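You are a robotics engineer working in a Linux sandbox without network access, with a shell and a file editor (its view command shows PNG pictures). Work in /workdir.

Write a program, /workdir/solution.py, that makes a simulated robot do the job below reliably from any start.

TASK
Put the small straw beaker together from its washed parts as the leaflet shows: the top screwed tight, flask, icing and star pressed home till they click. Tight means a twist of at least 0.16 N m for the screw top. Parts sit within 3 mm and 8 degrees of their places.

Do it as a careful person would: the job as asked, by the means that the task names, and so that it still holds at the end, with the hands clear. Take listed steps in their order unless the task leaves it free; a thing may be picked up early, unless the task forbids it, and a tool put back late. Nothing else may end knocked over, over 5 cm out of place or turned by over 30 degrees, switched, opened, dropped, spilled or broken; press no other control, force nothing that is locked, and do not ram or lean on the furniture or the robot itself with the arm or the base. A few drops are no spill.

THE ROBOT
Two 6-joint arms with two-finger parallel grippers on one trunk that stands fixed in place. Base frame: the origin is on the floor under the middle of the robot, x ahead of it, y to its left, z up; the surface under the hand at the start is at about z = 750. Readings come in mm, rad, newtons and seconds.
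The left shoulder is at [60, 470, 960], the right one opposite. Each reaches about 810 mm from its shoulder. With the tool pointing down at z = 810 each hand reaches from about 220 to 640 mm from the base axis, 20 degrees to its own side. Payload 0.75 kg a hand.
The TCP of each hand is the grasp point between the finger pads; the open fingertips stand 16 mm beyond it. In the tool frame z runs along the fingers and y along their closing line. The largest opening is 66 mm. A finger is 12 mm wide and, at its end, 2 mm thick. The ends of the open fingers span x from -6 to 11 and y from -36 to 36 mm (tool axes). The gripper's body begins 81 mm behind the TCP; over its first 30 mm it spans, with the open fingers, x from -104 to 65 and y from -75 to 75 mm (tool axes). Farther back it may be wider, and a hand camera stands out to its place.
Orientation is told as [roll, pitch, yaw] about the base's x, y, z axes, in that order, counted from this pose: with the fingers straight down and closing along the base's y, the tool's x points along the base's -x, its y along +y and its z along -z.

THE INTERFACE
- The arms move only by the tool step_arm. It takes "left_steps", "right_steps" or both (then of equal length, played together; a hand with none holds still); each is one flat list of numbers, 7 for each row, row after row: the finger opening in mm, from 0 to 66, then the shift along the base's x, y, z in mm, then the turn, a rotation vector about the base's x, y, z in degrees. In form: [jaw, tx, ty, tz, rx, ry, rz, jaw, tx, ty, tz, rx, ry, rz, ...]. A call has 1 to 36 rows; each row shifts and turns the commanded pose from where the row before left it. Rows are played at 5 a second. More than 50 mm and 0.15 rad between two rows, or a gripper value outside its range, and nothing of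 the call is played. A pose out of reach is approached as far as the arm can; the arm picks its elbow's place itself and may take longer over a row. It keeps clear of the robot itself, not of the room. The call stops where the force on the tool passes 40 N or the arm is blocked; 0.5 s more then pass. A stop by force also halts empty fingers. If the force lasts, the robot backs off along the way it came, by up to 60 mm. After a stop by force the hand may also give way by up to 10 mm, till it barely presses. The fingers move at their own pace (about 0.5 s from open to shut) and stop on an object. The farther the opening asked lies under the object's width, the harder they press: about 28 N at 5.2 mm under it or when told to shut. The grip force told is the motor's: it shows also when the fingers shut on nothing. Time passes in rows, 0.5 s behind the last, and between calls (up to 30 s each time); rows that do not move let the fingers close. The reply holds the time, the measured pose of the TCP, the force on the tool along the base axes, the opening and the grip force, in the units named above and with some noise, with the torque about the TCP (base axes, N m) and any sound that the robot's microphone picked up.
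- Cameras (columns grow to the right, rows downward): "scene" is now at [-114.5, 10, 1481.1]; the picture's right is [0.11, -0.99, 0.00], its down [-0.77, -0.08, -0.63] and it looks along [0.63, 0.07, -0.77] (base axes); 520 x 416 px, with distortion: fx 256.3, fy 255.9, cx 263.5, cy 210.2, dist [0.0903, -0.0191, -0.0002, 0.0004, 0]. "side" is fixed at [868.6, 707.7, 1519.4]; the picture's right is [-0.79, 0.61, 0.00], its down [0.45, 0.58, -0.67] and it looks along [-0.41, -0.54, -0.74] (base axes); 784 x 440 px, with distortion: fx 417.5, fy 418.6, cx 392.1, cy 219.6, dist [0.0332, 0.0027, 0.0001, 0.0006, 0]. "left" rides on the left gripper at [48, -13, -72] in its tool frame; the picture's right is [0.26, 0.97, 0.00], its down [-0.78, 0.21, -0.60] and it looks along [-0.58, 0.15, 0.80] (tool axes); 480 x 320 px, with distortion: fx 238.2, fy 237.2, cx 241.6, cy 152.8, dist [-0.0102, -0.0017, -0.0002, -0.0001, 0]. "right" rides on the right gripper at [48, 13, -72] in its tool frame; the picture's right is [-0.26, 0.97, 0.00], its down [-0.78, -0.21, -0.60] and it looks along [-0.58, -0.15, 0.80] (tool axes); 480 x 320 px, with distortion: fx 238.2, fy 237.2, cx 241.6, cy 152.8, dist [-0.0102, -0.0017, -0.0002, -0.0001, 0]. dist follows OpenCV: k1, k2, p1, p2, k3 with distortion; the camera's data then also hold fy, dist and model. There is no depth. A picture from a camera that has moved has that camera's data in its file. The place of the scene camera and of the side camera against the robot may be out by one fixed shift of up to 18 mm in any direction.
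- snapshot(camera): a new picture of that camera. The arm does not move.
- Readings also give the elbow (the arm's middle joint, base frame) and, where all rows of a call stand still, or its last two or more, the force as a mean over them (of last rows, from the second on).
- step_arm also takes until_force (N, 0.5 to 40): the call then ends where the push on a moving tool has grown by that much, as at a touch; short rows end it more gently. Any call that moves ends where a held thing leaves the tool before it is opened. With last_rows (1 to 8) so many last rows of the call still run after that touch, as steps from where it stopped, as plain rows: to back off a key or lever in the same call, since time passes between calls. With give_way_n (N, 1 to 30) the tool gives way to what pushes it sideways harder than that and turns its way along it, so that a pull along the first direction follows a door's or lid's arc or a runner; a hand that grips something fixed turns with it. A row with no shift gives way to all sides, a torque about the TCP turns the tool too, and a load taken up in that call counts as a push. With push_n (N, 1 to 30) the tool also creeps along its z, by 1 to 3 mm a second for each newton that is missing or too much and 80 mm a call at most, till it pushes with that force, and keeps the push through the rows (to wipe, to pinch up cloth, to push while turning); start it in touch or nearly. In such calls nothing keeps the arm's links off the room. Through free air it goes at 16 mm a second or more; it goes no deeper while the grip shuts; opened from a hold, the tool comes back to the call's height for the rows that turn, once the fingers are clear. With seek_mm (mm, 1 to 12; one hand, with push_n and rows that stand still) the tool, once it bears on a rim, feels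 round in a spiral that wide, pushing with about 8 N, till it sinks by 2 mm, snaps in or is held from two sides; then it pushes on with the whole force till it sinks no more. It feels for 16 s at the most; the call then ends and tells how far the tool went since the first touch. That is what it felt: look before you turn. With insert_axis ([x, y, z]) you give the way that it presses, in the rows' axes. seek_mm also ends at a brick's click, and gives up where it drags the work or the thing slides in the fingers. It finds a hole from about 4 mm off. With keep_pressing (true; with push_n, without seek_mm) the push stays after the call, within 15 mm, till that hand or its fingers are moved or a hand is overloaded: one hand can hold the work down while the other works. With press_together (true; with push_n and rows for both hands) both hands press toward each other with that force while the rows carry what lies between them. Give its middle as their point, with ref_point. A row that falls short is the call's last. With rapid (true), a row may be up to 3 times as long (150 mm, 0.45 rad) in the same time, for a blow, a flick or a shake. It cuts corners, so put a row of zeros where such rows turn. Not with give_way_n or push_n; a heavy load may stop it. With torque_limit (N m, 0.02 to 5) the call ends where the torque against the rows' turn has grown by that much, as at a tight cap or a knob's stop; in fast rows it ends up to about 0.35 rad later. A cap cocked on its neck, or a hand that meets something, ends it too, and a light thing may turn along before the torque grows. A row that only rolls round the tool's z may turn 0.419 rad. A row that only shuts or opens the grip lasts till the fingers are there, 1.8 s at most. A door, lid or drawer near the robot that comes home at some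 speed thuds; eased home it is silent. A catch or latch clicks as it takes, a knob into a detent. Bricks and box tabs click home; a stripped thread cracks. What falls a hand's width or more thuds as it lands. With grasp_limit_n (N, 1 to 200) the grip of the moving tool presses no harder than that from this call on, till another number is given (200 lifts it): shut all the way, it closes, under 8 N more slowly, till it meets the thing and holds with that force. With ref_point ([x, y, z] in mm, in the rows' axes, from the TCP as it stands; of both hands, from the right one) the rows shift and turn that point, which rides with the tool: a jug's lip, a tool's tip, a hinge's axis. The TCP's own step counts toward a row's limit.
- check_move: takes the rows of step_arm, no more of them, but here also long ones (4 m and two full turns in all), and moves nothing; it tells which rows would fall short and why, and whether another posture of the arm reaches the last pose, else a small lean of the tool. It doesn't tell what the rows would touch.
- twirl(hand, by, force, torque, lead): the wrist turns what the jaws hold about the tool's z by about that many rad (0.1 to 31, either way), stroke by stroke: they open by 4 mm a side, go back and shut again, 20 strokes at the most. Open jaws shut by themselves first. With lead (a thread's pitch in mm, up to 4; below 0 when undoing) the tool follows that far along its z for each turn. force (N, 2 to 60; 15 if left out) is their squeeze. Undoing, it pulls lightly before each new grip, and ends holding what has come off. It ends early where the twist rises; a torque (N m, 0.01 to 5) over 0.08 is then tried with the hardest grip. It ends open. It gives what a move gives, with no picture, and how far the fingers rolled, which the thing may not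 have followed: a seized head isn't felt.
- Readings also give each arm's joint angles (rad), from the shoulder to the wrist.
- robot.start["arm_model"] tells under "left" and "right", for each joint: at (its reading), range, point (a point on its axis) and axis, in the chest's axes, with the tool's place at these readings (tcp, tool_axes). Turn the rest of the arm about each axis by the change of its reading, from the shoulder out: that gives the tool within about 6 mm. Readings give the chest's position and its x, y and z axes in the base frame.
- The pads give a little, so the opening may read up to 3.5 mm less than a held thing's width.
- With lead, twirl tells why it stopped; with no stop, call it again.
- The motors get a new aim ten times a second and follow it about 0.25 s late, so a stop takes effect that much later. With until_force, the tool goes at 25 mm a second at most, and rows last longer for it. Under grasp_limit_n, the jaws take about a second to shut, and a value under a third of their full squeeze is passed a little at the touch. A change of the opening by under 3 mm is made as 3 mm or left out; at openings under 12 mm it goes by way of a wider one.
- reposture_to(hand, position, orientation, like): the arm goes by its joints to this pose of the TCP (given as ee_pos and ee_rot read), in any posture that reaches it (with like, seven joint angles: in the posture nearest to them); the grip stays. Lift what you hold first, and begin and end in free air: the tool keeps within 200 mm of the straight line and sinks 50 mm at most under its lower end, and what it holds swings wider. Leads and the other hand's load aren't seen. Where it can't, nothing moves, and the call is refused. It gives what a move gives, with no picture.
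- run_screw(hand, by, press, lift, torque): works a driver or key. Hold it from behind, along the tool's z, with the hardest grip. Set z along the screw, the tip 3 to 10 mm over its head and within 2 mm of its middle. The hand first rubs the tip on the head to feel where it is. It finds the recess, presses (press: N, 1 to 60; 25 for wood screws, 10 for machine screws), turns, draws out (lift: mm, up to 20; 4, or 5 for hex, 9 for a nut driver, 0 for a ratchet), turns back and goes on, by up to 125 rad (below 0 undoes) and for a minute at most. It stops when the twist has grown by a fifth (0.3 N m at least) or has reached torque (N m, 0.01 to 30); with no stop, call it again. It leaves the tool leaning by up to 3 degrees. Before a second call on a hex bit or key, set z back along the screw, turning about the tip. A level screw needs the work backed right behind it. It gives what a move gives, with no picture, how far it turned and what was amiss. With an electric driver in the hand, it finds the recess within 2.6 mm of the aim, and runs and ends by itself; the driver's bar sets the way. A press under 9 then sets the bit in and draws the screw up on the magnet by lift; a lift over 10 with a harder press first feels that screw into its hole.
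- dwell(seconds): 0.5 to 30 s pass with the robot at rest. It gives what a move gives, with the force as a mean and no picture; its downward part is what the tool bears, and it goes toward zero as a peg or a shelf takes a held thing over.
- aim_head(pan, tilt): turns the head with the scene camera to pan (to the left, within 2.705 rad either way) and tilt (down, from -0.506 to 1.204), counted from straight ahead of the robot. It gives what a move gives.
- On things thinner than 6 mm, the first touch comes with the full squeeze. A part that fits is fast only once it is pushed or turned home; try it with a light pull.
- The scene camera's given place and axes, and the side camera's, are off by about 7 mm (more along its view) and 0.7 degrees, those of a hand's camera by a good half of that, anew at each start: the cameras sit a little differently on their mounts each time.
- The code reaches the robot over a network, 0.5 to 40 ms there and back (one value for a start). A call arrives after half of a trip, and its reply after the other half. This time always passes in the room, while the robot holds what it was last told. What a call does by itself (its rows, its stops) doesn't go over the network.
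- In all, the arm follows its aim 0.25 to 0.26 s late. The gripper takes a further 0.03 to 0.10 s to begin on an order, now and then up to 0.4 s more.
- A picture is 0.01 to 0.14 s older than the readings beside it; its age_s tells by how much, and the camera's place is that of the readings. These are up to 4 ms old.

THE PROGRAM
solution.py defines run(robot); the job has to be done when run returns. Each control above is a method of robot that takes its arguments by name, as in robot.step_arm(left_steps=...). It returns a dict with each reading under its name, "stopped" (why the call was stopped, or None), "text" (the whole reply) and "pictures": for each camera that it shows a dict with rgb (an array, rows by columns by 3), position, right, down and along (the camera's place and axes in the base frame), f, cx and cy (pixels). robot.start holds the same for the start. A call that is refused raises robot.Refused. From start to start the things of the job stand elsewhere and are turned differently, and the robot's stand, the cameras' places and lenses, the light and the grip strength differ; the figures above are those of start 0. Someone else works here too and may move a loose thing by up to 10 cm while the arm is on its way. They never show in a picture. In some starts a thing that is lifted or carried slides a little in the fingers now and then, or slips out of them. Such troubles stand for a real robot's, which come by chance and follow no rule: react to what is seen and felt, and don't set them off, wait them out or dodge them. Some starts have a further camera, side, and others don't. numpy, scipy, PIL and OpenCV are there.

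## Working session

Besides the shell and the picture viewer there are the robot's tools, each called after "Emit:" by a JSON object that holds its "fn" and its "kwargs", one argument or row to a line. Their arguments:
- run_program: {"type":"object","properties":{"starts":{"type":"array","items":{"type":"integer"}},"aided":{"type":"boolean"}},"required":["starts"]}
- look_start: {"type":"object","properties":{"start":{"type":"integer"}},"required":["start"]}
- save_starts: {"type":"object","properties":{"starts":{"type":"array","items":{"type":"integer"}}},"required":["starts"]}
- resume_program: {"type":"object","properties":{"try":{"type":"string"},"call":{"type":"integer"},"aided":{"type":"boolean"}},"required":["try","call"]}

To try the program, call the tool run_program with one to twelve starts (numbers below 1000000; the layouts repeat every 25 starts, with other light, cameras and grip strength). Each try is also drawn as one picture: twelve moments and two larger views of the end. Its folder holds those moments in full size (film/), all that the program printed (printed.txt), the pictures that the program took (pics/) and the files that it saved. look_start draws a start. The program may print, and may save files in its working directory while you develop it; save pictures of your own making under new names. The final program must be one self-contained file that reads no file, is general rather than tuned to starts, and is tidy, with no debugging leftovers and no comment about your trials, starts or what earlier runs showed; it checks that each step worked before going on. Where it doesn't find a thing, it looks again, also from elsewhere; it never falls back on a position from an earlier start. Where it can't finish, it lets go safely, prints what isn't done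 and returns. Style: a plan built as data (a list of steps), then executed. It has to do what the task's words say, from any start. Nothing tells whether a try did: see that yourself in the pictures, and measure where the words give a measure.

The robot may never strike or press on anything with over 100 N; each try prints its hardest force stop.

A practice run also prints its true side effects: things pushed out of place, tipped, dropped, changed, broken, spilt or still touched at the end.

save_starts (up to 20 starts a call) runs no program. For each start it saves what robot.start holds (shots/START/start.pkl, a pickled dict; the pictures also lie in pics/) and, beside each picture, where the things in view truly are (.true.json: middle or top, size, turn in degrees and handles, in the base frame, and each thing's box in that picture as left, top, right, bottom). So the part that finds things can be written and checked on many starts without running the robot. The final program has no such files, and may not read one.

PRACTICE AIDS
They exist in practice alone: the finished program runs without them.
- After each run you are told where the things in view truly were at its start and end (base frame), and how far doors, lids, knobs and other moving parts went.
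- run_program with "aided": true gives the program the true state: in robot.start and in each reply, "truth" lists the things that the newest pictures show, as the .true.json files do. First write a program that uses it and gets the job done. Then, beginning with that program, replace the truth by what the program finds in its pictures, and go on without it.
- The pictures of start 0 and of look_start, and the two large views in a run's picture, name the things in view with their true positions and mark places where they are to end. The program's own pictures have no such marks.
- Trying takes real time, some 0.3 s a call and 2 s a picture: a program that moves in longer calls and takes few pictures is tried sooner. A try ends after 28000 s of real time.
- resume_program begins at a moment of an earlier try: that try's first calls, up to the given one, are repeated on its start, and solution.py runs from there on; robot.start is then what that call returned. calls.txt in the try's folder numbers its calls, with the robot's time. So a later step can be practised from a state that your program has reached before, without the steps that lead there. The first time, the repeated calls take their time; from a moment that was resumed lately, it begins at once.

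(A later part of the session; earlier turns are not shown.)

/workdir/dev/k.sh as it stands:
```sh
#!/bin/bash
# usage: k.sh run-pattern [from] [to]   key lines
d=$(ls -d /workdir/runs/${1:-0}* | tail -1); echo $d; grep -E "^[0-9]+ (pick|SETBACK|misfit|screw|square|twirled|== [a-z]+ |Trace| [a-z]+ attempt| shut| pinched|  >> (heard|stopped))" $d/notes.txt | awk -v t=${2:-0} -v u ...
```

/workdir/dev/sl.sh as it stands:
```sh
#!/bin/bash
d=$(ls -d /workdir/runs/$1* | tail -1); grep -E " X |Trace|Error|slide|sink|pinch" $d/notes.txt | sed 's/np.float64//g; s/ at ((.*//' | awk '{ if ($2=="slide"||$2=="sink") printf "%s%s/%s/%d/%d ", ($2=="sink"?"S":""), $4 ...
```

```bash
cd /workdir; grep -H "twirled\|misfit top\|screw \|twirl\|>> .*roll" runs/054_*/notes.txt | sed 's/runs.054_start//; s/notes.txt//; s/np.float64//g; s/array//g; s/  */ /g' | cut -c1-300
```

```text
218/:950 misfit top [6. 0.5 0.1 0. ] support 0.91
218/:950 screw right holder cost 6.2 z [-0.19 -0.92 -0.35] open 66.0
218/:1028 >> fingers rolled: 6.004
218/:1028 twirled None w 65.8 ((0.5798568059817626), ([-0.83543745, 1.89011244, 0. ]), ([ 0.0232016 , -0.00647186, -0.3018589 ])) F [0.5 0.5 0.6] [-0.2 0.1 0.2] q [ 64. 34. 69. -3. 79. -15.] T [0.02, 0.03, 0.05]
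218/:1050 >> fingers rolled: 6.004
218/:1050 twirled None w 66.0 ((-3.280991332316489), ([1.98214244, 4.08119323, 0. ]), ([0.00553593, 0.01601645, 2.8482983 ])) F [-1. -1.6 -0.7] [-0.3 -0.2 0.1] q [ 64. 33. 72. -2. 77. 149.] T [-0.06, -0.02, 0.03]
218/:1088 >> fingers rolled: 0.89
218/:1088 twirled the twist at the wrist rose to the torque asked for w 66.0 ((-4.0501059321044295), ([0.16135851, 0.66425423, 0. ]), ([ 0.00479399, -0.00575259, -3.0790713 ])) F [-0.1 -1.4 -0.3] [-0.6 0.4 1.2] q [ 64. 34. 71. -2. 76. -28.] T [0.01, 0.04, -0.02]
218/:1100 misfit top [-0.6 0.1 0.3 0. ] support 0.84
221/:600 misfit top [5.3 0.3 0.3 0. ] support 0.84
221/:600 screw right holder cost 6.4 z [-0.17 -0.92 -0.35] open 66.0
221/:661 >> fingers rolled: 6.004
221/:661 twirled None w 65.9 ((1.6935072384504792), ([-2.37424026, 0.1757161 , 0. ]), ([ 0.01872407, -0.02141491, -0.31618099])) F [-1.3 -2.1 -0.5] [-1.1 0.5 1.3] q [ 58. 28. 78. 3. 76. -23.] T [-0.03, 0.01, 0.0]
221/:689 >> fingers rolled: 6.004
221/:689 twirled None w 65.9 ((-3.9345853839330402), ([-0.30309267, 0.63290578, 0. ]), ([0.00631418, 0.01858136, 2.83784136])) F [-1.3 -1.4 -0.3] [ 0. -0.8 0.8] q [ 58. 28. 80. 3. 73. 140.] T [0.0, 0.0, 0.03]
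221/:710 >> fingers rolled: 0.768
221/:710 twirled the twist at the wrist rose to the torque asked for w 65.9 ((-7.113335900370544), ([ 1.72685791, -0.48490719, 0. ]), ([-0.00497004, 0.01777353, 2.92742025])) F [-0.9 -0.1 -0.1] [-0.8 -0.5 0.9] q [ 59. 28. 81. 2. 72. -52.] T [0.02, 0.03, -0.02]
221/:723 misfit top [-0.9 0.7 1. 0. ] support 0.87
222/:681 misfit top [5.5 0.6 0.4 0. ] support 0.85
222/:681 screw right holder cost 6.2 z [-0.22 -0.91 -0.35] open 66.0
222/:744 >> fingers rolled: 6.004
222/:744 twirled None w 66.0 ((2.3826296671833234), ([-2.84357155, -1.30746349, 0. ]), ([ 0.00826081, -0.00372686, -0.31593646])) F [-1.5 -1.8 -0.1] [-0.8 0.4 1.7] q [ 58. 31. 74. 4. 73. -21.] T [-0.05, 0.02, 0.01]
222/:771 >> fingers rolled: 6.004
222/:771 twirled None w 66.0 ((-7.548219503273913), ([3.88841132, 1.96590945, 0. ]), ([0.01762351, 0.00423963, 2.85305756])) F [0.2 1.4 0.1] [-1. 0.5 2.7] q [ 58. 30. 77. 4. 71. 143.] T [-0.03, -0.03, 0.04]
222/:803 >> fingers rolled: 0.785
222/:803 twirled the twist at the wrist rose to the torque asked for w 66.0 ((-6.164747151307097), ([ 2.63731035, -4.66078144, 0. ]), ([ 4.92919885e-03, -2.27314515e-03, 2.93562044e+00])) F [-0.2 -1.2 0.2] [-0.1 -0.4 1.6] q [ 58. 31. 75. 4. 71. -49.] T [0.06, 0.03, -0.05]
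222/:817 misfit top [-0.6 0.8 1.3 0. ] support 0.86
224/:586 misfit top [5.9 0.6 0.2 0. ] support 0.85
224/:586 screw right holder cost 6.2 z [ 0.07 -0.94 -0.34] open 66.0
224/:680 >> fingers rolled: 6.004
224/:680 twirled None w 65.9 ((-0.2894297151054843), ([-3.23276398, -0.47292924, 0. ]), ([ 0.01137508, -0.01450755, 0.89481486])) F [1. 2.5 1.1] [-0.5 -1. 1.6] q [64. 44. 52. -3. 85. 53.] T [-0.05, -0.04, 0.03]
224/:742 >> fingers rolled: 6.004
224/:742 twirled None w 65.9 ((-8.14982515898862), ([ 0.4147747 , -2.53227042, 0. ]), ([-0.01527556, -0.00784885, 1.24777141])) F [0.6 1.1 0.6] [0.1 0. 1.2] q [ 64. 43. 56. -3. 81. 125.] T [-0.01, 0.03, 0.04]
224/:790 >> fingers rolled: 1.78
224/:790 twirled the twist at the wrist rose to the torque asked for w 65.9 ((-5.971180140006595), ([ 1.56531205, -1.96223803, 0. ]), ([ 1.13385500e-02, 1.49803151e-03, -2.35214774e+00])) F [-1.1 -3. -0.9] [-0.4 -0.4 0.4] q [65. 43. 55. -4. 83. -9.] T [0.01, 0.01, -0.01]
224/:805 misfit top [3.4 0.3 0.1 0. ] support 0.59
224/:823 misfit top [-0.2 0.6 1.1 0. ] closer look 0.63
225/:723 misfit top [5.6 0.7 0.6 0. ] support 0.87
225/:723 screw right holder cost 5.7 z [-0.22 -0.91 -0.34] open 60
225/:811 >> fingers rolled: 6.004
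225/:811 twirled None w 65.9 ((-13.030716830039523), ([-0.64124883, -1.66116927, 0. ]), ([0.02862661, 0.00789314, 2.50019308])) F [ 2.5 5.5 -0.5] [-0.3 0.2 2.7] q [ 66. 50. 43. -3. 87. 141.] T [-0.03, 0.05, 0.04]
225/:885 >> fingers rolled: 4.695
225/:885 twirled None w 65.9 ((-5.508264035567436), ([-0.51967819, -0.42739414, 0. ]), ([-0.01453284, -0.00150977, 0.31890177])) F [-1.2 -2.9 0.2] [0.1 0.4 1.7] q [ 66. 48. 46. -3. 85. 159.] T [0.03, -0.01, 0.04]
225/:926 >> fingers rolled: 2.478
225/:926 twirled the twist at the wrist rose to the torque asked for w 65.9 ((-10.621159112690862), ([-3.5315063, -0.2557915, 0. ]), ([ 5.33370853e-04, 5.75882308e-03, -1.44320133e+00])) F [2.1 3. 1.2] [-0.1 0. 2.9] q [66. 49. 45. -4. 85. 76.] T [0.0, 0.03, -0.01]
225/:937 misfit top [-0.2 0.8 0.5 0. ] support 0.79
226/:584 misfit top [6. 0.9 1.3 0. ] support 0.84
226/:584 screw left holder cost 5.8 z [-0.22 0.91 -0.34] open 66.0
226/:651 >> fingers rolled: 6.004
226/:651 twirled None w 66.0 ((-5.719112831903772), ([ 0.97417816, -2.85690433, 0. ]), ([-0.01134132, -0.00100517, -0.31382681])) F [-1. 0.5 -0.4] [-0.5 0.2 1.7] q [63. 40. 60. -1. 81. 15.] T [-0.02, 0.01, 0.03]
226/:684 >> fingers rolled: 6.004
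226/:684 twirled None w 66.0 ((-14.755227257088904), ([ 2.45587386, -4.34264399, 0. ]), ([5.59753760e-03, 1.81237365e-03, 2.85091831e+00])) F [ 1.9 -3.3 0. ] [ 0.6 -1.1 2. ] q [ 63. 40. 63. -1. 78. -149.] T [0.08, -0.04, 0.04]
226/:722 >> fingers rolled: 0.559
226/:722 twirled the twist at the wrist rose to the torque asked for w 66.0 ((-5.272026782460443), ([-5.97630376, -1.77525887, 0. ]), ([0.02426281, 0.00868429, 2.80293361])) F [-0.7 1.1 -0.2] [-0.6 -1.2 1.6] q [62. 41. 59. -0. 81. 49.] T [-0.01, 0.01, -0.02]
226/:733 misfit top [-0.2 0.6 0.1 0. ] support 0.82
227/:672 misfit top [7.2 2.7 0.9 0. ] support 0.93
227/:672 screw left holder cost 5.6 z [-0.15 0.93 -0.33] open 66.0
227/:758 >> fingers rolled: 6.004
227/:758 twirled None w 66.0 ((7.855145817894936), ([-1.33194251, 2.1276499 , 0. ]), ([-0.01590966, -0.00056793, -0.30457398])) F [-0.5 3.2 -0.1] [0. 0.3 1.1] q [63. 41. 56. 0. 85. 21.] T [-0.03, -0.03, 0.05]
227/:799 >> fingers rolled: 6.004
227/:799 twirled None w 66.0 ((-12.194767328176908), ([ 5.16318892, -4.6390877 , 0. ]), ([-0.02138559, 0.0122142 , 2.85581305])) F [ 1.4 -2.4 0.6] [-1.2 -0.3 0.9] q [ 63. 38. 65. -0. 77. -142.] T [-0.01, 0.03, 0.02]
227/:845 >> fingers rolled: 0.401
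227/:845 twirled the twist at the wrist rose to the torque asked for w 65.9 ((-22.07480976630643), ([-0.1655269 , 5.26821672, 0. ]), ([-0.00758923, -0.00245549, -1.51440313])) F [ 0.7 1.5 -0.1] [-0.9 -0.1 1.3] q [ 63. 42. 59. 1. 79. -56.] T [0.0, -0.05, -0.03]
227/:857 misfit top [0.1 0.7 1. 0. ] support 0.83
228/:795 misfit top [6. 0.5 0.6 0. ] support 0.90
228/:795 screw right holder cost 5.7 z [-0.2 -0.92 -0.34] open 60
228/:911 >> fingers rolled: 4.294
228/:911 twirled None w 65.5 ((-18.99148462572896), ([-3.68049601, 1.94011977, 0. ]), ([-1.70959823e-02, 1.84552803e-03, -3.13668666e+00])) F [0.3 2.8 0. ] [ 0.7 -1.5 1.3] q [ 65. 47. 49. -1. 85. 175.] T [-0.03, 0.03, 0.05]
228/:999 >> fingers rolled: 2.758
228/:999 twirled None w 66.1 ((-20.662875088188684), ([-1.51663659, 2.03484231, 0. ]), ([-0.05207566, -0.0161131 , -3.05864563])) F [2. 4. 1.3] [ 0.3 -0.8 0.6] q [65. 48. 48. -0. 87. -0.] T [-0.04, 0.02, 0.04]
228/:1050 >> fingers rolled: 2.862
228/:1050 twirled the twist at the wrist rose to the torque asked for w 66.1 ((-25.983444105487706), ([-2.80603477, 2.06160163, 0. ]), ([0.00437131, 0.01037353, 1.13914367])) F [-1.5 -1.6 -0.3] [ 0.3 -0.3 1.3] q [65. 47. 50. -2. 84. 66.] T [-0.04, -0.02, -0.03]
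228/:1064 misfit top [1.4 0.6 0.5 0. ] support 0.83
229/:553 misfit top [5.8 0.4 1.1 0. ] support 0.77
229/:553 screw right holder cost 5.9 z [-0.17 -0.93 -0.34] open 66.0
229/:647 >> fingers rolled: 6.004
229/:647 twirled None w 66.0 ((-18.71859252150375), ([-0.07761735, 3.57028663, 0. ]), ([ 0.00211629, -0.00272265, 1.24997358])) F [-1.6 -1.9 0.3] [0.1 0.5 1.1] q [64. 44. 55. -2. 83. 73.] T [0.03, 0.01, 0.02]
229/:703 >> fingers rolled: 0.489
229/:703 twirled the twist at the wrist rose to the torque asked for w 66.0 ((-42.55134928493624), ([4.91858485, 2.16967916, 0. ]), ([-0.00707133, 0.00048638, -0.43477488])) F [-1.2 -2.7 -0.9] [-0.4 0.7 0.1] q [65. 44. 59. -2. 78. 49.] T [0.03, 0.0, -0.02]
229/:717 misfit top [2.8 0.8 0.9 0. ] support 0.88
229/:734 misfit top [2.9 0.9 0.4 0. ] closer look 0.80
229/:737 screw left holder cost 6.1 z [-0.18 0.92 -0.34] open 66.0
229/:809 >> fingers rolled: 6.004
229/:809 twirled None w 66.0 ((5.613908773730486), ([-1.53040548, -1.29424357, 0. ]), ([-0.01438306, -0.00381483, -0.30303003])) F [-1.1 0.6 -0.4] [-0.9 -0.3 0.9] q [62. 35. 68. -2. 81. 15.] T [0.0, -0.02, 0.02]
229/:832 >> fingers rolled: 1.833
229/:832 twirled the twist at the wrist rose to the torque asked for w 65.9 ((1.1522679908476903), ([0.34715807, 3.38297247, 0. ]), ([0.00859198, 0.00702229, 0.80460558])) F [-0.3 -1.4 -0.3] [0.4 0.3 1.1] q [ 63. 35. 69. -2. 78. -31.] T [-0.01, -0.01, -0.01]
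229/:846 misfit top [-0.7 0.3 0.8 0. ] support 0.83
230/:635 misfit top [5.8 0.8 1. 0. ] support 0.84
230/:635 screw right holder cost 5.6 z [-0.36 -0.87 -0.34] open 66.0
230/:704 >> fingers rolled: 6.004
230/:704 twirled None w 65.9 ((-10.932235471413719), ([3.85200741, 1.17340371, 0. ]), ([ 0.01815965, -0.00656408, -0.31222112])) F [ 0.2 -0.7 -0.9] [ 0.5 -2.1 4.3] q [ 63. 37. 66. -0. 78. -21.] T [-0.03, 0.02, 0.05]
230/:734 >> fingers rolled: 6.004
230/:734 twirled None w 65.9 ((-11.264174101187677), ([2.86138576, 0.68715421, 0. ]), ([ 4.18748906e-05, -3.35488727e-02, 2.85742748e+00])) F [0.5 1.9 1.1] [0.7 0. 3.5] q [ 63. 36. 68. 1. 75. 142.] T [0.03, -0.04, 0.02]
230/:758 >> fingers rolled: 0.803
230/:758 twirled the twist at the wrist rose to the torque asked for w 65.9 ((-17.519437916942934), ([ 3.89065794, -2.75129952, 0. ]), ([-5.62602952e-03, -1.37873125e-03, 3.14031696e+00])) F [-0.8 -0.1 -0.4] [ 0.8 -1.1 3.4] q [ 63. 38. 67. 0. 76. -37.] T [0.04, 0.01, -0.01]
230/:771 misfit top [-0.7 0.9 0.6 0. ] support 0.83
239/:780 misfit top [6.5 0.7 1. 0. ] support 0.83
239/:780 screw left holder cost 5.6 z [-0.33 0.88 -0.34] open 66.0
239/:850 >> fingers rolled: 6.004
239/:850 twirled None w 66.0 ((0.3556040488530243), ([-1.2859745 , 1.32899974, 0. ]), ([-0.01730232, -0.00929774, -0.32945863])) F [-1.1 1.5 -0.1] [-0.3 -1. 2.9] q [62. 33. 72. 1. 77. 22.] T [0.02, 0.02, 0.04]
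239/:879 >> fingers rolled: 6.004
239/:879 twirled None w 65.6 ((-5.725804172817334), ([ 7.22896123, -5.33344022, 0. ]), ([-0.00795273, -0.00576809, 2.9143156 ])) F [ 0.9 -3.1 -0.3] [-0.5 0. 2.1] q [ 63. 30. 77. -0. 73. -144.] T [0.03, 0.01, 0.03]
239/:902 >> fingers rolled: 0.297
239/:902 twirled the twist at the wrist rose to the torque asked for w 66.0 ((-6.82393412191891), ([ 0.40617929, -0.31607896, 0. ]), ([-0.00343488, 0.01298262, -2.55521096])) F [-0.8 -0.2 0. ] [0.7 0.4 2.1] q [63. 32. 74. 0. 75. 2.] T [0.04, 0.01, -0.05]
239/:914 misfit top [0.3 0.6 1.3 0. ] support 0.86
```

```bash
cd /workdir; for s in 218 222; do echo == $s; awk '/sieve attempt/{f=1} f{print} /misfit sieve/{if(f) exit}' runs/054_start$s/notes.txt | sed 's/np.float64//g; s/array//g; s/  */ /g' | cut -c1-200 | head -90; done
```

```text
== 218
718 sieve attempt 0: 77.8 of 82.2 left; [-0.2 -0.4 0. ]
718 glide ahead 78.8 off [-0.2 -0.4 0. ] twist 0.0 push -1.1
719 glide ahead 75.4 off [-1.4 0.1 0. ] twist 0.0 push 1.2
720 glide ahead 71.8 off [-1.3 0. 0. ] twist 0.0 push 0.5
721 glide ahead 67.6 off [-1. -0.7 0. ] twist 0.0 push 0.7
721 glide ahead 62.8 off [ 0.4 -1.9 0. ] twist 0.9 push -0.8
722 glide ahead 60.5 off [0.9 0.5 0. ] twist 0.0 push 0.4
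723 glide ahead 56.9 off [1.5 0.1 0. ] twist 0.0 push 0.5
724 glide ahead 56.6 off [0.3 0.9 0. ] twist 0.0 push 3.2
726 met at 56.7 push 5.9 free 0.2
726 hop attempt 0: 56.7
726 truth collar [290.0, -8.0, 837.0] 0° [803.0, 871.0]; sieve [291.0, -9.0, 913.0] 0° [862.0, 964.0]
726 glide ahead 2.6 off [0.8 1.8 0. ] twist 0.0 push -1.7
726 glide ahead 2.5 off [1.4 0.8 0. ] twist 0.0 push -2.9
727 glide ahead 2.2 off [ 0.6 -0.5 0. ] twist 0.0 push 2.1
728 glide ahead 2.4 off [ 0.3 -0.5 0. ] twist 0.0 push 0.0
729 glide ahead 2.4 off [ 0.2 -0.5 0. ] twist 0.0 push 1.2
729 glide ahead 2.4 off [ 0.3 -0.7 0. ] twist 0.0 push 1.8
730 glide ahead 2.2 off [ 0.4 -1.6 0. ] twist 0.0 push 2.2
731 glide ahead 0.2 off [ 0.2 -2. 0. ] twist 0.0 push 2.7
732 glide ahead 1.7 off [-0.4 -0.9 0. ] twist 0.0 push 2.5
732 glide ahead 1.3 off [-0.9 0.2 0. ] twist 0.0 push 2.6
733 glide ahead 0.3 off [-0.5 -1.1 0. ] twist 0.0 push 3.0
734 glide ahead 0.1 off [-0.7 0.9 0. ] twist 0.0 push 0.8
734 glide ahead 59.1 off [-0.7 0.9 0. ] twist 0.0 push -0.8
734 glide ahead 56.6 off [0.1 0.4 0. ] twist 0.0 push 1.2
735 glide ahead 56.5 off [-0.4 1.3 0. ] twist 0.0 push 2.1
737 met at 56.3 push 6.0 free 1.2
737 hop attempt 1: 56.3
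737 truth collar [291.0, -8.0, 837.0] 1° [803.0, 871.0]; sieve [291.0, -8.0, 913.0] 1° [862.0, 964.0]
737 glide ahead 2.2 off [-1. 0.7 0. ] twist 0.0 push 1.4
738 glide ahead 2.2 off [0.3 0.1 0. ] twist 0.0 push -0.5
739 glide ahead 1.5 off [0. 0.6 0. ] twist 0.0 push 4.0
739 glide ahead 0.5 off [-0.1 0.5 0. ] twist 0.0 push 2.7
739 glide ahead 58.3 off [-0.1 0.5 0. ] twist 0.0 push -2.7
740 glide ahead 56.1 off [-1.5 3.7 0. ] twist 0.9 push 3.5
741 glide ahead 54.7 off [-2.6 0.7 0. ] twist 0.7 push 3.4
743 met at 53.3 push 5.8 free 1.2
743 hop attempt 2: 53.3
743 truth collar [291.0, -12.0, 837.0] 1° [803.0, 871.0]; sieve [292.0, -9.0, 911.0] 5° [858.0, 965.0]
743 glide ahead 2.7 off [-0.1 -5.5 0. ] twist 0.0 push 1.2
744 glide ahead 2.6 off [-1.5 -0.5 0. ] twist 0.0 push -4.1
745 glide ahead 2.3 off [-0.2 -0.8 0. ] twist 0.0 push -0.5
746 glide ahead 2.2 off [-0.2 0.2 0. ] twist 0.0 push -0.1
747 glide ahead 2.4 off [ 0.6 -0.8 0. ] twist 0.0 push 0.4
748 glide ahead 1.1 off [ 3. -0.3 0. ] twist 0.0 push 2.2
748 glide ahead 2.8 off [ 1.9 -0.1 0. ] twist 0.7 push -0.8
749 glide ahead 2.8 off [1.7 0.5 0. ] twist 0.0 push -2.6
750 glide ahead 2.2 off [1.4 0.2 0. ] twist 0.0 push 1.5
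751 glide ahead 1.9 off [1.5 0.2 0. ] twist 0.0 push 1.5
751 glide ahead 1.8 off [1.4 0.2 0. ] twist 0.0 push 1.9
752 glide ahead 1.1 off [ 0.6 -0.6 0. ] twist 0.0 push 1.9
753 glide ahead 0.7 off [0. 0.3 0. ] twist 0.7 push 0.6
753 glide ahead 55.1 off [0. 0.3 0. ] twist 0.7 push -0.6
754 glide ahead 54.2 off [-0.7 3.7 0. ] twist 0.0 push 2.3
755 met at 51.8 push 5.0 free 1.2
755 hop attempt 3: 51.8
756 glide ahead 22.0 off [ 0. -0. 0.] twist 0.0 push -0.5
757 glide ahead 15.8 off [ 0.4 -0.9 0.1] twist 0.0 push 1.1
758 glide ahead 8.2 off [ 0.1 -0.2 0. ] twist 0.0 push 1.5
758 glide ahead 5.6 off [ 0.4 -0.8 0.1] twist 0.8 push 2.0
759 glide ahead 2.4 off [-1.3 0.4 -0.1] twist 0.0 push 0.9
760 glide ahead 0.4 off [-1.4 0.7 -0.1] twist 0.0 push -0.7
761 m111 0.08 sieve at [290.8 -8.4 845.5] tilt 0.7 d [ 0.4 -0.8 0.5] [ 0.2 0.4 -0.3] sq 0.00 true-est [ -4.3 -10.2 -51. ] tilt 0
761 m111 0.00 boot at [291.2 -5.8 750.3] tilt 0.2 d [-1.4 -0.3 0.3] [ 0.2 -0. -0. ] sq 0.00 true-est [ -4.2 -14.1 -0.9] tilt 0
761 m111 0.04 collar at [291.2 -6.3 864.8] tilt 0.2 d [-0. -0.2 0. ] [ 0. 0. -4.9] sq 0.00 true-est [ -5.2 -13.7 -1.5] tilt 0
761 parts flask 0.09 [0. 0.1 0. ] band 0.00 [-0. 0.1 -0. ] collar 0.04 [-0. -0.2 0. ]
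761 misfit sieve [51.5 2.5 0.6 0. ] support 0.08
== 222
440 sieve attempt 0: 76.7 of 82.2 left; [-0.4 -0.1 0. ]
440 glide ahead 77.7 off [-0.4 -0.1 0. ] twist 0.0 push -0.3
440 glide ahead 78.3 off [-0.9 0.9 0. ] twist 0.0 push 0.6
441 glide ahead 75.6 off [-0.2 0.7 0. ] twist 0.0 push 0.7
442 glide ahead 69.9 off [ 0.6 -0.9 0. ] twist 0.0 push 0.1
443 glide ahead 66.8 off [-1.1 1.1 0. ] twist 0.0 push 0.3
443 glide ahead 63.3 off [ 0.1 -0.7 0. ] twist 0.0 push 0.5
444 glide ahead 56.6 off [-0.2 -0.6 0. ] twist 0.0 push 0.1
445 glide ahead 55.3 off [-1.3 0.5 0. ] twist 0.0 push 3.2
446 glide ahead 55.3 off [-0.7 1.5 0. ] twist 0.8 push 1.9
447 met at 54.5 push 3.7 free 0.1
447 hop attempt 0: 54.5
447 truth collar [304.0, -59.0, 837.0] 1° [803.0, 871.0]; sieve [303.0, -58.0, 913.0] 1° [862.0, 964.0]
447 glide ahead 2.0 off [4. 0.9 0. ] twist 0.0 push 1.3
448 glide ahead 2.1 off [1.4 0.8 0. ] twist 0.0 push -1.0
449 glide ahead 2.2 off [1.5 0. 0. ] twist 0.0 push 1.4
449 glide ahead 1.3 off [ 1.5 -0.2 0. ] twist 0.0 push 2.7
450 glide ahead 2.5 off [-0.8 0.2 0. ] twist 0.0 push -0.8
451 glide ahead 0.9 off [-0.3 -0.9 0. ] twist 0.0 push 0.7
451 glide ahead 1.1 off [-0.9 -0.5 0. ] twist 0.0 push 0.2
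452 glide ahead 1.3 off [-1. -0.8 0. ] twist 0.0 push 2.4
453 glide ahead 1.3 off [-0.8 -1.6 0. ] twist 0.0 push 1.7
454 glide ahead 0.5 off [-0.8 -1.4 0. ] twist 0.0 push 3.1
454 glide ahead 0.8 off [-0.8 -1.3 0. ] twist 0.0 push 1.4
455 glide ahead 0.9 off [-1.3 -0.3 0. ] twist 0.0 push 2.5
456 glide ahead -0.3 off [-1.2 0.4 0. ] twist 0.0 push 1.9
456 glide ahead -0.0 off [-0.8 0.5 0. ] twist 0.0 push 0.6
456 glide ahead 57.0 off [-0.8 0.5 0. ] twist 0.0 push -0.6
457 glide ahead 53.6 off [-0.9 -0.2 0. ] twist 0.0 push 2.1
458 glide ahead 53.3 off [-1. 1.2 0. ] twist 0.0 push 3.9
459 met at 52.6 push 6.0 free 1.1
459 hop attempt 1: 52.6
459 truth collar [309.0, -54.0, 837.0] 0° [803.0, 870.0]; sieve [307.0, -56.0, 912.0] 5° [859.0, 964.0]
459 glide ahead 1.9 off [-1.4 3. 0. ] twist 0.8 push 0.6
460 glide ahead 2.2 off [0. 2.3 0. ] twist 0.0 push -3.1
461 glide ahead 2.1 off [1.1 0.9 0. ] twist 0.0 push -3.6
462 glide ahead 1.9 off [ 1.9 -0.7 0. ] twist 0.0 push -2.3
462 glide ahead 1.5 off [ 2.9 -3.3 0. ] twist 0.0 push 0.7
463 glide ahead 2.0 off [ 0.6 -0.3 0. ] twist 0.0 push -0.7
464 glide ahead 2.1 off [ 0.3 -0. 0. ] twist 0.0 push 0.1
464 glide ahead 2.0 off [ 0.7 -0.6 0. ] twist 0.0 push 1.5
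465 glide ahead 2.0 off [ 0.8 -0.8 0. ] twist 0.0 push 2.2
466 glide ahead 1.7 off [ 1. -1. 0.] twist 0.0 push 2.1
467 glide ahead 0.0 off [ 1. -0.7 0. ] twist 0.7 push 2.2
467 glide ahead 1.2 off [-1.2 0.1 0. ] twist 0.0 push -0.1
468 glide ahead 2.2 off [-1.6 -0.9 0. ] twist 0.0 push -0.1
469 glide ahead 1.8 off [-1.3 -0.4 0. ] twist 0.0 push 0.8
470 glide ahead 0.6 off [-0.6 -0.9 0. ] twist 0.0 push 2.7
470 glide ahead 54.5 off [-0.6 -0.9 0. ] twist 0.0 push -2.7
470 glide ahead 52.9 off [-2.8 0.5 0. ] twist 0.0 push 2.0
471 glide ahead 52.7 off [-3.1 0.4 0. ] twist 0.8 push 3.5
472 glide ahead 52.7 off [-3.7 1.8 0. ] twist 1.3 push 2.7
473 met at 52.5 push 7.0 free 1.1
473 hop attempt 2: 52.5
473 truth collar [312.0, -51.0, 837.0] 1° [803.0, 872.0]; sieve [310.0, -54.0, 912.0] 6° [858.0, 965.0]
473 glide ahead 2.7 off [-2. 0.4 0. ] twist 1.3 push -3.5
474 glide ahead 2.8 off [ 1.5 -0. 0. ] twist 0.0 push -1.6
475 glide ahead 2.8 off [ 1.5 -0.1 0. ] twist 0.0 push -0.8
476 glide ahead 2.7 off [ 2. -1.1 0. ] twist 0.0 push 0.3
476 glide ahead 2.5 off [ 2.6 -1.8 0. ] twist 0.0 push 1.4
477 glide ahead 1.5 off [ 3.2 -1.7 0. ] twist 0.0 push 2.2
478 glide ahead 2.8 off [ 0. -0.1 0. ] twist 0.0 push 0.3
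478 glide ahead 2.8 off [-0.1 -0.1 0. ] twist 0.0 push 1.8
479 glide ahead 1.8 off [ 0.6 -0.5 0. ] twist 0.0 push 2.0
480 glide ahead 1.8 off [ 0.6 -0.4 0. ] twist 0.0 push 1.8
481 glide ahead 1.7 off [ 0.7 -1. 0. ] twist 0.7 push 2.3
481 glide ahead -1.0 off [ 0.8 -0.2 0. ] twist 0.0 push 2.1
481 glide ahead 56.1 off [ 0.8 -0.2 0. ] twist 0.0 push -2.1
482 glide ahead 55.1 off [-0.9 -0.2 0. ] twist 0.0 push 1.2
483 glide ahead 53.8 off [-1.9 0.7 0. ] twist 0.0 push 1.7
484 glide ahead 52.2 off [-1.6 2. 0. ] twist 0.0 push 3.3
485 glide ahead 51.8 off [-1. 1.1 0. ] twist 0.0 push 4.6
486 met at 51.7 push 7.6 free 1.1
486 hop attempt 3: 51.7
488 glide ahead 22.0 off [ 0. -0. 0.] twist 0.0 push -0.0
488 glide ahead 21.7 off [ 1.5 -2.5 0.7] twist 0.9 push 1.1
489 glide ahead 18.9 off [ 2.1 -3.4 0.9] twist 1.3 push 2.6
490 glide ahead 12.0 off [ 1.2 -0.6 0.2] twist 0.8 push 2.1
491 glide ahead 3.0 off [ 0.9 1.7 -0.3] twist 0.0 push 0.1
491 glide ahead 2.3 off [1.6 0.3 0.1] twist 0.0 push 0.4
492 glide ahead -0.0 off [ 0.8 0.7 -0.1] twist 0.0 push 0.1
493 m057 0.10 sieve at [304.5 -56.4 845.4] tilt 0.8 d [-1.8 -0.8 0.2] [-0.2 0.2 0.4] sq -0.00 true-est [ 17.8 9.6 -50.9] tilt 0
493 m057 0.50 boot at [307.2 -53.5 750.2] tilt 0.8 d [0.7 3.8 0.2] [0.8 0.1 0. ] sq -0.00 true-est [14.8 6.7 -0.8] tilt 0
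493 m057 0.29 collar at [307.5 -55.1 864.7] tilt 0.8 d [ 0.1 -0. 0. ] [0. 0. 0.2] sq -0.00 true-est [14.5 7.8 -1.4] tilt 0
493 parts flask 0.42 [ 0.1 -0.4 -0. ] band 0.59 [-0.1 0.4 0. ] collar 0.29 [ 0.1 -0. 0. ]
493 m057 0.08 sieve at [310.1 -52.6 844.9] tilt 0.3 d [-0.8 0.5 -0.5] [ 0.6 -0.8 1.2] sq 0.00 true-est [ 12.9 5.9 -50.4] tilt 0
493 m057 0.56 boot at [310.5 -52.9 750.3] tilt 0.4 d [3.4 0.6 0.3] [ 0.1 0.3 -0. ] sq -0.00 true-est [11.4 5.9 -1. ] tilt 0
493 m057 0.38 collar at [311.4 -53.2 864.9] tilt 0.4 d [ 0.3 -0.1 0.1] [-0. 0. -0.7] sq -0.00 true-est [10.7 6.1 -1.6] tilt 0
493 parts flask 0.51 [-0. -0.1 0. ] band 0.45 [-0.2 0.3 -0.1] collar 0.38 [ 0.3 -0.1 0.1]
493 m057 0.10 sieve at [311. -52.6 845.3] tilt 1.1 d [-2. -0.3 -0.1] [ 0.5 -1.4 -0.3] sq 0.00 true-est [ 12.9 5.8 -50.8] tilt 0
```

```bash
cd /workdir; for d in runs/04[3-9]* runs/05*; do [ -f $d/notes.txt ] && awk -v d=$d '/ attempt [0-9]:/ && !/hop/{p=$2} /hop attempt/{h[p]=h[p] " " $5} END{for(k in h){n=split(h[k],a," "); if(n>1) print d, k, h[k]}}' $d/notes.txt; done; echo; cat runs/04[3-9]*/notes.txt runs/05*/notes.txt | awk '/ attempt [0-9]:/ && !/hop/{p=$2} /hop attempt 0/{c[p]++} END{for(k in c) print k, c[k]}'
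```

```text
runs/046_start209 sieve  53.4 52.2 51.8 0.0
runs/047_start210 flask  24.0 2.7
runs/047_start212 flask  26.9 4.2
runs/047_start217 icing  7.3 2.5
runs/054_start218 sieve  56.7 56.3 53.3 51.8
runs/054_start220 flask  25.2 26.4 1.9
runs/054_start221 flask  27.5 3.7
runs/054_start221 icing  7.1 7.6 2.3
runs/054_start222 sieve  54.5 52.6 52.5 51.7
runs/054_start222 icing  7.6 7.3 6.2 7.3
runs/054_start224 icing  6.2 7.0 1.7
runs/054_start239 sieve  44.2 0.0
runs/054_start239 flask  6.0 6.3 6.0 5.9
runs/054_start239 icing  6.7 7.2 2.3
runs/054_start239 collar  18.0 19.4 19.0 19.1

star 21
sieve 22
straw 21
flask 24
loop 22
icing 21
top 21
collar 22
```

```bash
cd /workdir; dev/k.sh 054_start218 | cut -c1-900; dev/k.sh 054_start225 | cut -c1-900
```

```text
/workdir/runs/054_start218

0 == boot call 0 real 2
40 == surveyed call 26 real 179 | 40 pick boot left cost 1.1 lean 10 open 32 | shut 6.6 | misfit boot [0.7 0. 0.2 0. ] support 0.79
117 == flask call 64 real 265 | 117 pick flask left cost 3.5 lean 50 open 66.0 | shut 50.2 | flask attempt 0: 25.3 of 30.3 left; [ 0.3 -0.5 0. ] | hop attempt 0: 4.1 | misfit flask [-0.7 1.3 1.2 0. ] support 0.49 | misfit flask [-0. 0.3 0.5 0. ] closer look 0.65 | >> heard: snap | misfit flask [1.5 1.7 2.5 0. ] support 0.76
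239 == band call 179 real 384 | 239 pick band left cost 0.9 lean 10 open 27 | shut 2.9 | band attempt 0: 2.7 of 7.7 left; [0.1 0.2 0. ] | misfit band [1.8 2.3 1.3 0. ] support 0.84
302 == collar call 235 real 446 | 302 pick collar right cost 6.6 direct False lean -50 open 22.4 | shut 9.0 | 381 pick collar right cost 1.2 lean 0 open 66.0 | 387 pick collar right cost 5.2 lean 20 open 66.0 | shut 54.6 | collar attempt 0: 18.4 of 23.5 left; [0.9 0.4 0. ] | hop attempt 0: 4.5 | misfit collar [3.2 1.5 0.2 0. ] support 0.91 | misfit collar [0.9 1.2 0.4 0. ] closer look 0.87
455 == sieve call 350 real 668 | 455 pick sieve left cost 0.8 lean 10 open 65 | 505 pick sieve left cost 0.8 lean 10 open 65 | 562 pick sieve left cost 0.8 lean 10 open 65 | 617 pick sieve left cost 0.8 lean 10 open 65
630 SETBACK sieve: the sieve is not found where it was seen
633 SETBACK sieve: no hand can take the sieve to its place | 671 pick sieve left cost 0.8 lean 10 open 65 | shut 39.6 | sieve attempt 0: 77.8 of 82.2 left; [-0.2 -0.4 0. ] | hop attempt 0: 56.7 | hop attempt 1: 56.3 | hop attempt 2: 53.3 | hop attempt 3: 51.8 | misfit sieve [51.5 2.5 0.6 0. ] support 0.08
773 SETBACK sieve: the beaker has been moved | misfit sieve [-0.6 1.3 0.7 0. ] closer look 0.47
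783 == seal call 563 real 1213 | 783 pick seal right cost 2.4 lean 30 open 17.5 | pinch attempt -2.1 out -2.0 w 8.8 | pinched 2.2 | seal attempt 0: -0.5 of 0.6 left; [ 0. -0. 0.] | misfit seal [-0.7 0.5 0.2 0. ] support 0.85
881 == top call 666 real 1342 | 881 pick top left cost 1.2 lean 10 open 66.0 | shut 54.1 | top attempt 0: 10.8 of 17.2 left; [ 0.2 -0.7 0. ] | hop attempt 0: 1.2 | misfit top [6. 0.5 0.1 0. ] support 0.91 | 950 screw right holder cost 6.2 z [-0.19 -0.92 -0.35] open 66.0 | shut 50.2 | twirled None | twirled None | >> stopped: the twist at the wrist rose to the torque asked for | twirled the twist at the wrist rose to the torque asked for | misfit top [-0.6 0.1 0.3 0. ] support 0.84
1100 == straw call 777 real 2034 | 1100 pick straw right cost 0.9 lean 20 open 31 | shut 5.7 | straw attempt 0: 102.7 of 106.5 left; [0.3 0.8 0. ] | hop attempt 0: 1.7 | misfit straw [0. 1.4 0.1 0. ] support 0.85
1184 == loop call 865 real 2161 | 1184 pick loop right cost 1.1 lean 10 open 54 | shut 29.5 | loop attempt 0: 7.9 of 11.6 left; [ 0.4 -0.3 0. ] | hop attempt 0: 0.0 | misfit loop [0.3 0.2 0.6 0.5] support 0.93
1255 == icing call 931 real 2242 | 1255 pick icing left cost 5.1 lean 10 open 66.0 | shut 49.9 | >> heard: thud | >> the held thing left the tool
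1287 SETBACK icing: the left arm was stopped: the held thing left the tool | 1295 pick icing left cost 3.6 lean 0 open 66.0 | shut 49.9 | icing attempt 0: 21.0 of 25.0 left; [ 1. -0.6 0. ] | hop attempt 0: 2.7 | >> heard: snap | misfit icing [-0. 0.7 0.6 0. ] support 0.93
1372 == star call 1027 real 2424 | 1372 pick star right cost 7.6 lean -80 open 64 | shut 38.5 | star attempt 0: 16.7 of 20.0 left; [ 0.7 -0.1 0. ] | hop attempt 0: 1.9 | >> heard: snap | misfit star [-1.2 0.6 0.5 0.1] support 0.82 | misfit line loop [-0.6] collar 177.9/177.0 loop 177.7/178.0 star 178.4/177.0 | misfit line collar [ 0.2 -0.1] collar -2.0/177.0 loop 177.9/178.0 star 178.1/177.0
1474 == end call 1102 real 2605
/workdir/runs/054_start225

0 == boot call 0 real 3
40 == surveyed call 26 real 212 | 40 pick boot left cost 3.1 lean 0 open 32 | shut 6.5 | misfit boot [-0.4 0. 0.4 0. ] support 0.89
109 == flask call 66 real 269 | 109 pick flask left cost 2.8 lean 50 open 66.0 | shut 50.0 | flask attempt 0: 26.1 of 30.3 left; [-0.1 0.7 0. ] | hop attempt 0: 3.6 | misfit flask [3.6 1.7 0.2 0. ] support 0.55 | misfit flask [-1.4 2.3 1.2 0. ] closer look 0.77 | >> heard: snap | misfit flask [-1. 2.7 1.1 0. ] support 0.75 | misfit flask [1. 1.6 1.6 0. ] closer look 0.81
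234 == band call 193 real 398 | 234 pick band left cost 0.9 lean 10 open 27
321 SETBACK band: the band is not found where it was seen | 333 pick band left cost 0.9 lean 10 open 27 | shut 2.9 | band attempt 0: 2.7 of 7.7 left; [-0.2 0.1 0. ] | misfit band [1.8 1.1 0.7 0. ] support 0.74
388 == collar call 305 real 539 | 388 pick collar right cost 1.4 lean 10 open 66.0 | shut 54.7 | collar attempt 0: 19.5 of 23.5 left; [ 0.2 -0.4 0. ] | hop attempt 0: 2.2 | misfit collar [0.5 0.9 0.3 0. ] support 0.91
465 == sieve call 376 real 628 | 465 pick sieve left cost 0.7 lean 10 open 65
468 SETBACK sieve: the left arm is at the end of its reach | 470 pick sieve left cost 0.7 lean 10 open 65 | shut 40.0 | sieve attempt 0: 78.1 of 82.2 left; [-0.2 -0.6 0. ] | hop attempt 0: 0.0 | misfit sieve [-0.7 1.1 1. 0. ] support 0.88
545 == seal call 451 real 718 | 545 pick seal right cost 2.8 lean 30 open 27.5 | pinch attempt 3.1 out 1.9 w 9.4 | pinch attempt -1.4 out 1.2 w 9.4 | pinched 2.5 | seal attempt 0: 0.3 of 0.0 left; [0.2 0.6 0. ] | misfit seal [-0.4 0.7 0.4 0. ] support 0.85
657 == top call 577 real 839 | 657 pick top left cost 1.7 lean 20 open 66.0 | shut 53.6 | top attempt 0: 12.8 of 17.2 left; [ 0.4 -0.2 0. ] | hop attempt 0: 1.0 | misfit top [5.6 0.7 0.6 0. ] support 0.87 | 723 screw right holder cost 5.7 z [-0.22 -0.91 -0.34] open 60 | shut 50.0 | twirled None | twirled None | >> stopped: the twist at the wrist rose to the torque asked for | twirled the twist at the wrist rose to the torque asked for | misfit top [-0.2 0.8 0.5 0. ] support 0.79
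937 == straw call 694 real 1701 | 937 pick straw right cost 1.2 lean 20 open 31 | shut 5.4 | straw attempt 0: 103.1 of 106.5 left; [0.1 0.1 0. ] | hop attempt 0: 1.2 | misfit straw [0.1 2.8 1.8 0. ] support 0.94 | misfit straw [0.1 1.3 0.3 0. ] closer look 0.90
1043 == loop call 796 real 1869 | 1043 pick loop right cost 1.4 lean 10 open 54 | shut 29.5 | loop attempt 0: 7.2 of 11.6 left; [-0.7 0.2 0. ] | hop attempt 0: 0.0 | misfit loop [0.3 0.3 0.7 0.6] support 0.92
1120 == icing call 869 real 1959 | 1120 pick icing left cost 2.4 lean 0 open 66.0 | shut 49.0 | icing attempt 0: 20.7 of 25.0 left; [-0.2 0.2 0. ] | hop attempt 0: 2.3 | >> heard: snap | misfit icing [-0.2 0.4 0.3 0. ] support 0.89
1195 == star call 934 real 2064 | 1195 pick star right cost 5.6 lean 50 open 64 | shut 38.5 | star attempt 0: 14.5 of 20.0 left; [-0.1 -0.9 0. ] | hop attempt 0: 1.3 | >> heard: snap | misfit star [-1.2 0.7 0.3 0.2] support 0.79 | misfit line loop [-1.6] collar -0.6/-1.0 loop 179.0/178.0 star -179.4/179.0 | misfit line collar [ 0.4 -1.1] collar -0.6/-1.0 loop 179.0/178.0 star -179.5/179.0
1290 == end call 1009 real 2191
```

```bash
cd /workdir; awk '$1>=455 && $1<=680' runs/054_start218/notes.txt | grep -v glide | sed 's/np.float64//g; s/array//g; s/  */ /g' | cut -c1-220 | head -40; echo;  awk '$1>=234 && $1<=340' runs/054_start225/notes.txt | grep -v glide | sed 's/np.float64//g; s/array//g; s/  */ /g' | cut -c1-220 | head -30; awk '$1>=465 && $1<=472' runs/054_start225/notes.txt | sed 's/np.float64//g; s/array//g; s/  */ /g' | cut -c1-220 | head -30
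```

```text
455 m051 0.84 boot at [292.6 -7.9 750.7] tilt 0.2 d [-0.9 1.5 0.7] [-0.1 0.2 0. ] sq -0.00 true-est [-2.7 0.9 -1.3] tilt 0
455 m051 0.75 band at [292.3 -7.5 786.1] tilt 0.2 d [-0.4 0.3 0.1] [-0. -0. 2.2] sq -0.00 true-est [-2.4 0.5 -0.9] tilt 0
455 parts flask 0.56 [ 0. -0.1 0.2] band 0.75 [-0.4 0.3 0.1]
455 m051 0.87 collar at [292.2 -8.5 866.3] tilt 0.3 d [-0.7 -0.9 1. ] [-0.2 -0.1 -4. ] sq -0.00 true-est [-2.3 0.6 -3. ] tilt 0
455 m051 0.84 boot at [292.7 -7.8 750.6] tilt 0.1 d [0.1 0.2 0.6] [-0.1 0.1 -0. ] sq 0.00 true-est [-2.7 0.7 -1.2] tilt 0
455 m051 0.80 band at [292.5 -7.4 786. ] tilt 0.1 d [-0.3 0.3 0.1] [-0. -0. -2.9] sq 0.00 true-est [-2.5 0.3 -0.8] tilt 0
455 parts flask 0.64 [ 0.1 -0.1 0.3] band 0.80 [-0.3 0.3 0.1]
455 misfit collar [0.9 1.2 0.4 0. ] closer look 0.87
455 == sieve call 350 cpu 110 real 668
455 pick sieve left cost 0.8 direct True lean 10 open 65 tool z [ 0.16 -0.07 -0.98] q [ 22. 20. 103. 2. 46. -4.]
458 >> left hand out of reach, approached as far as the arm can: row 1 (row 1: the arm is stretched; short by 36.0 mm and 0.087 rad)
458 m052 0.00 sieve at [472.7 300.6 749.9] tilt 0.1 d [0. 0. 0.] [0. 0. 0.] sq 0.00 true-est [-0.7 -3.6 0.6] tilt 0
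460 >> left hand out of reach, approached as far as the arm can: row 1 (row 1: the arm is stretched; short by 18.0 mm and 0.122 rad)
467 >> left hand out of reach, approached as far as the arm can: row 11 (row 11: the arm is stretched; short by 5.0 mm and 0.07 rad)
470 >> left hand out of reach, approached as far as the arm can: row 12 (row 12: the arm is stretched; short by 7.0 mm and 0.105 rad)
471 >> left hand out of reach, approached as far as the arm can: row 1 (row 1: the arm is stretched; short by 21.0 mm and 0.087 rad)
472 >> left hand out of reach, approached as far as the arm can: row 1 (row 1: the arm is stretched; short by 9.0 mm and 0.035 rad)
505 guess sieve share 0.50 support 0.58 at [473. 303. 801.] axis [ 0. 0. -1.]
505 guess sieve share 0.48 support 0.16 at [471. 291. 769.] axis [-0.14 -0.99 0.05]
505 guess sieve share 0.47 support 0.67 at [472. 301. 801.] axis [-0. 0. 1.]
505 guess sieve share 0.42 support 0.18 at [472. 299. 769.] axis [0.21 0.98 0.05]
505 pick sieve left cost 0.8 direct True lean 10 open 65 tool z [ 0.16 -0.07 -0.98] q [ 22. 20. 104. 2. 45. -3.]
512 m067 0.00 sieve at [472.4 300.5 750. ] tilt 0.1 d [0. 0. 0.] [0. 0. 0.] sq 0.00 true-est [-0.3 -3.5 0.5] tilt 0
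520 >> left hand out of reach, approached as far as the arm can: row 8 (row 8: the arm is stretched; short by 5.0 mm and 0.087 rad)
521 >> left hand out of reach, approached as far as the arm can: row 1 (row 1: the arm is stretched; short by 4.0 mm and 0.087 rad)
531 >> left hand out of reach, approached as far as the arm can: row 15 (row 15: joint 5 at its end (1 is at the shoulder); short by 14.0 mm and 0.122 rad)
562 guess sieve share 0.67 support 0.34 at [495. 358. 769.] axis [-0.32 -0.95 0.05]
562 guess sieve share 0.64 support 0.59 at [486. 332. 769.] axis [0.37 0.93 0.05]
562 guess sieve share 0.64 support 0.68 at [473. 300. 800.] axis [-0. -0. 1.]
562 guess sieve share 0.59 support 0.56 at [474. 302. 801.] axis [ 0. -0. -1.]
562 pick sieve left cost 0.8 direct True lean 10 open 65 tool z [ 0.17 -0.05 -0.98] q [ 23. 20. 103. 0. 46. 6.]
568 m082 0.00 sieve at [473.3 299.9 750. ] tilt 0.0 d [0. 0. 0.] [0. 0. 0.] sq 0.00 true-est [-1.2 -2.9 0.5] tilt 0
576 >> left hand out of reach, approached as far as the arm can: row 6 (row 6: the arm is stretched; short by 17.0 mm and 0.14 rad)
592 >> left hand out of reach, approached as far as the arm can: row 7 (row 7: joint 5 at its end (1 is at the shoulder); short by 3.0 mm and 0.017 rad)
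617 guess sieve share 0.74 support 0.88 at [474. 300. 801.] axis [-0. -0. 1.]
617 guess sieve share 0.70 support 0.59 at [474. 300. 801.] axis [ 0. -0. -1.]
617 pick sieve left cost 0.8 direct True lean 10 open 65 tool z [ 0.16 -0.07 -0.98] q [ 22. 20. 103. 2. 45. -4.]
624 m097 0.00 sieve at [473.7 299.7 750. ] tilt 0.2 d [0. 0. 0.] [0. 0. 0.] sq 0.00 true-est [-1.6 -2.7 0.5] tilt 0
630 guess sieve share 0.63 support 0.39 at [543. 384. 769.] axis [-0.62 -0.79 0.05]
630 guess sieve share 0.61 support 0.49 at [495. 324. 769.] axis [0.65 0.76 0.05]

234 >> left hand out of reach, approached as far as the arm can: row 1 (row 1: the arm is stretched; short by 5.0 mm and 0.052 rad)
234 m033 0.78 boot at [302.2 37.5 750. ] tilt 0.1 d [-0.8 -1. 0. ] [-0.1 -0.1 0. ] sq 0.00 true-est [-1.2 -0.5 -0.7] tilt 0
234 m033 0.81 flask at [302. 39. 756.] tilt 1.7 d [0.3 0.1 1. ] [0.9 1.2 0.6] sq 0.00 true-est [-2.7 -0.9 -0.5] tilt 0
234 m033 0.00 boot at [303.2 37.9 750.1] tilt 0.1 d [1. 0.4 0.1] [0. 0.1 0. ] sq 0.00 true-est [-2.2 -0.9 -0.7] tilt 0
234 misfit flask [1. 1.6 1.6 0. ] closer look 0.81
234 == band call 193 cpu 47 real 398
234 pick band left cost 0.9 direct True lean 10 open 27 tool z [ 0.15 0.08 -0.98] q [-10. 46. 71. -3. 52. 21.]
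236 >> left hand out of reach, approached as far as the arm can: row 1 (row 1: the arm is stretched; short by 30.0 mm and 0.052 rad)
236 m034 0.00 band at [622.8 557. 750.2] tilt 0.1 d [0. 0. 0.] [0. 0. 0.] sq 0.00 true-est [ 0.3 -4. -0. ] tilt 0
237 >> left hand out of reach, approached as far as the arm can: row 1 (row 1: the arm is stretched; short by 26.0 mm and 0.105 rad)
242 >> left hand out of reach, approached as far as the arm can: row 5 (row 5: the arm is stretched; short by 36.0 mm and 0.105 rad)
243 >> left hand out of reach, approached as far as the arm can: row 1 (row 1: the arm is stretched; short by 10.0 mm and 0.105 rad)
244 >> left hand out of reach, approached as far as the arm can: row 1 (row 1: the arm is stretched; short by 30.0 mm and 0.105 rad)
245 >> left hand out of reach, approached as far as the arm can: row 1 (row 1: the arm is stretched; short by 18.0 mm and 0.087 rad)
248 >> left hand out of reach, approached as far as the arm can: row 10 (row 10: joint 6 at its end (1 is at the shoulder); short by 11.0 mm and 0.052 rad)
278 guess band share 0.41 support 0.00 at [620. 544. 766.] axis [0. 0. 1.]
278 guess band share 0.35 support 0.00 at [608. 516. 780.] axis [ 1. -0. 0.]
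278 guess band share 0.34 support 0.00 at [623. 536. 780.] axis [-1. 0. 0.]
281 >> left hand out of reach, approached as far as the arm can: row 8 (row 8: joint 6 at its end (1 is at the shoulder); short by 26.0 mm and 0.105 rad)
284 >> left hand out of reach, approached as far as the arm can: row 12 (row 12: joint 5 at its end (1 is at the shoulder); short by 4.0 mm and 0.07 rad)
292 >> left hand out of reach, approached as far as the arm can: row 10 (row 10: joint 6 at its end (1 is at the shoulder); short by 15.0 mm and 0.122 rad)
293 >> left hand out of reach, approached as far as the arm can: row 1 (row 1: joint 6 at its end (1 is at the shoulder); short by 37.0 mm and 0.07 rad)
321 guess band share 0.41 support 0.00 at [620. 544. 766.] axis [0. 0. 1.]
321 guess band share 0.35 support 0.00 at [608. 516. 780.] axis [ 1. -0. 0.]
321 guess band share 0.34 support 0.00 at [623. 536. 780.] axis [-1. 0. 0.]
321 SETBACK band: the band is not found where it was seen
321 == setback247 call 247 cpu 55 real 470
333 guess band share 0.75 support 0.89 at [622. 556. 766.] axis [-0. 0. 1.]
333 guess band share 0.55 support 0.19 at [625. 560. 780.] axis [-0.6 -0.8 0. ]
333 pick band left cost 0.9 direct True lean 10 open 27 tool z [ 0.15 0.09 -0.98] q [-10. 46. 71. -4. 52. 22.]
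465 m076 0.91 collar at [301.1 37.4 865.2] tilt 0.1 d [ 0.2 -0.4 -0.4] [-0.3 0. -0. ] sq 0.00 true-est [ 0.9 -0.4 -1.9] tilt 0
465 m076 0.85 boot at [301.3 37.5 750.2] tilt 0.4 d [-0.3 0. 0.2] [ 0.2 -0.3 0. ] sq 0.00 true-est [-0.2 -0.5 -0.8] tilt 0
465 m076 0.79 band at [301.5 38. 785.5] tilt 0.4 d [ 0.4 0.6 -0. ] [-0. 0. 0.8] sq 0.00 true-est [ 0.6 -0.9 -0.3] tilt 0
465 parts flask 0.91 [-0.3 -0.3 0. ] band 0.79 [ 0.4 0.6 -0. ]
465 misfit collar [0.5 0.9 0.3 0. ] support 0.91
465 == sieve call 376 cpu 64 real 628
465 pick sieve left cost 0.7 direct True lean 10 open 65 tool z [ 0.17 -0.05 -0.98] q [20. 29. 88. 0. 51. 3.]
468 >> left hand out of reach, approached as far as the arm can: row 5 (row 5: the arm would meet the other arm; short by 30.0 mm and 0.017 rad)
468 m077 0.67 sieve at [530.8 299.7 750. ] tilt 0.4 d [-0.9 -1.4 -0.1] [ 0.2 -0.1 0.2] sq -0.00 true-est [ 1.5 -1.6 0.5] tilt 0
468 glide ahead 282.8 off [329.4 292.6 26.6] twist 45.6 push -2.3
468 SETBACK sieve: the left arm is at the end of its reach
468 == setback378 call 378 cpu 65 real 633
470 pick sieve left cost 0.7 direct True lean 10 open 65 tool z [ 0.17 -0.05 -0.98] q [20. 29. 88. 0. 51. 3.]
```

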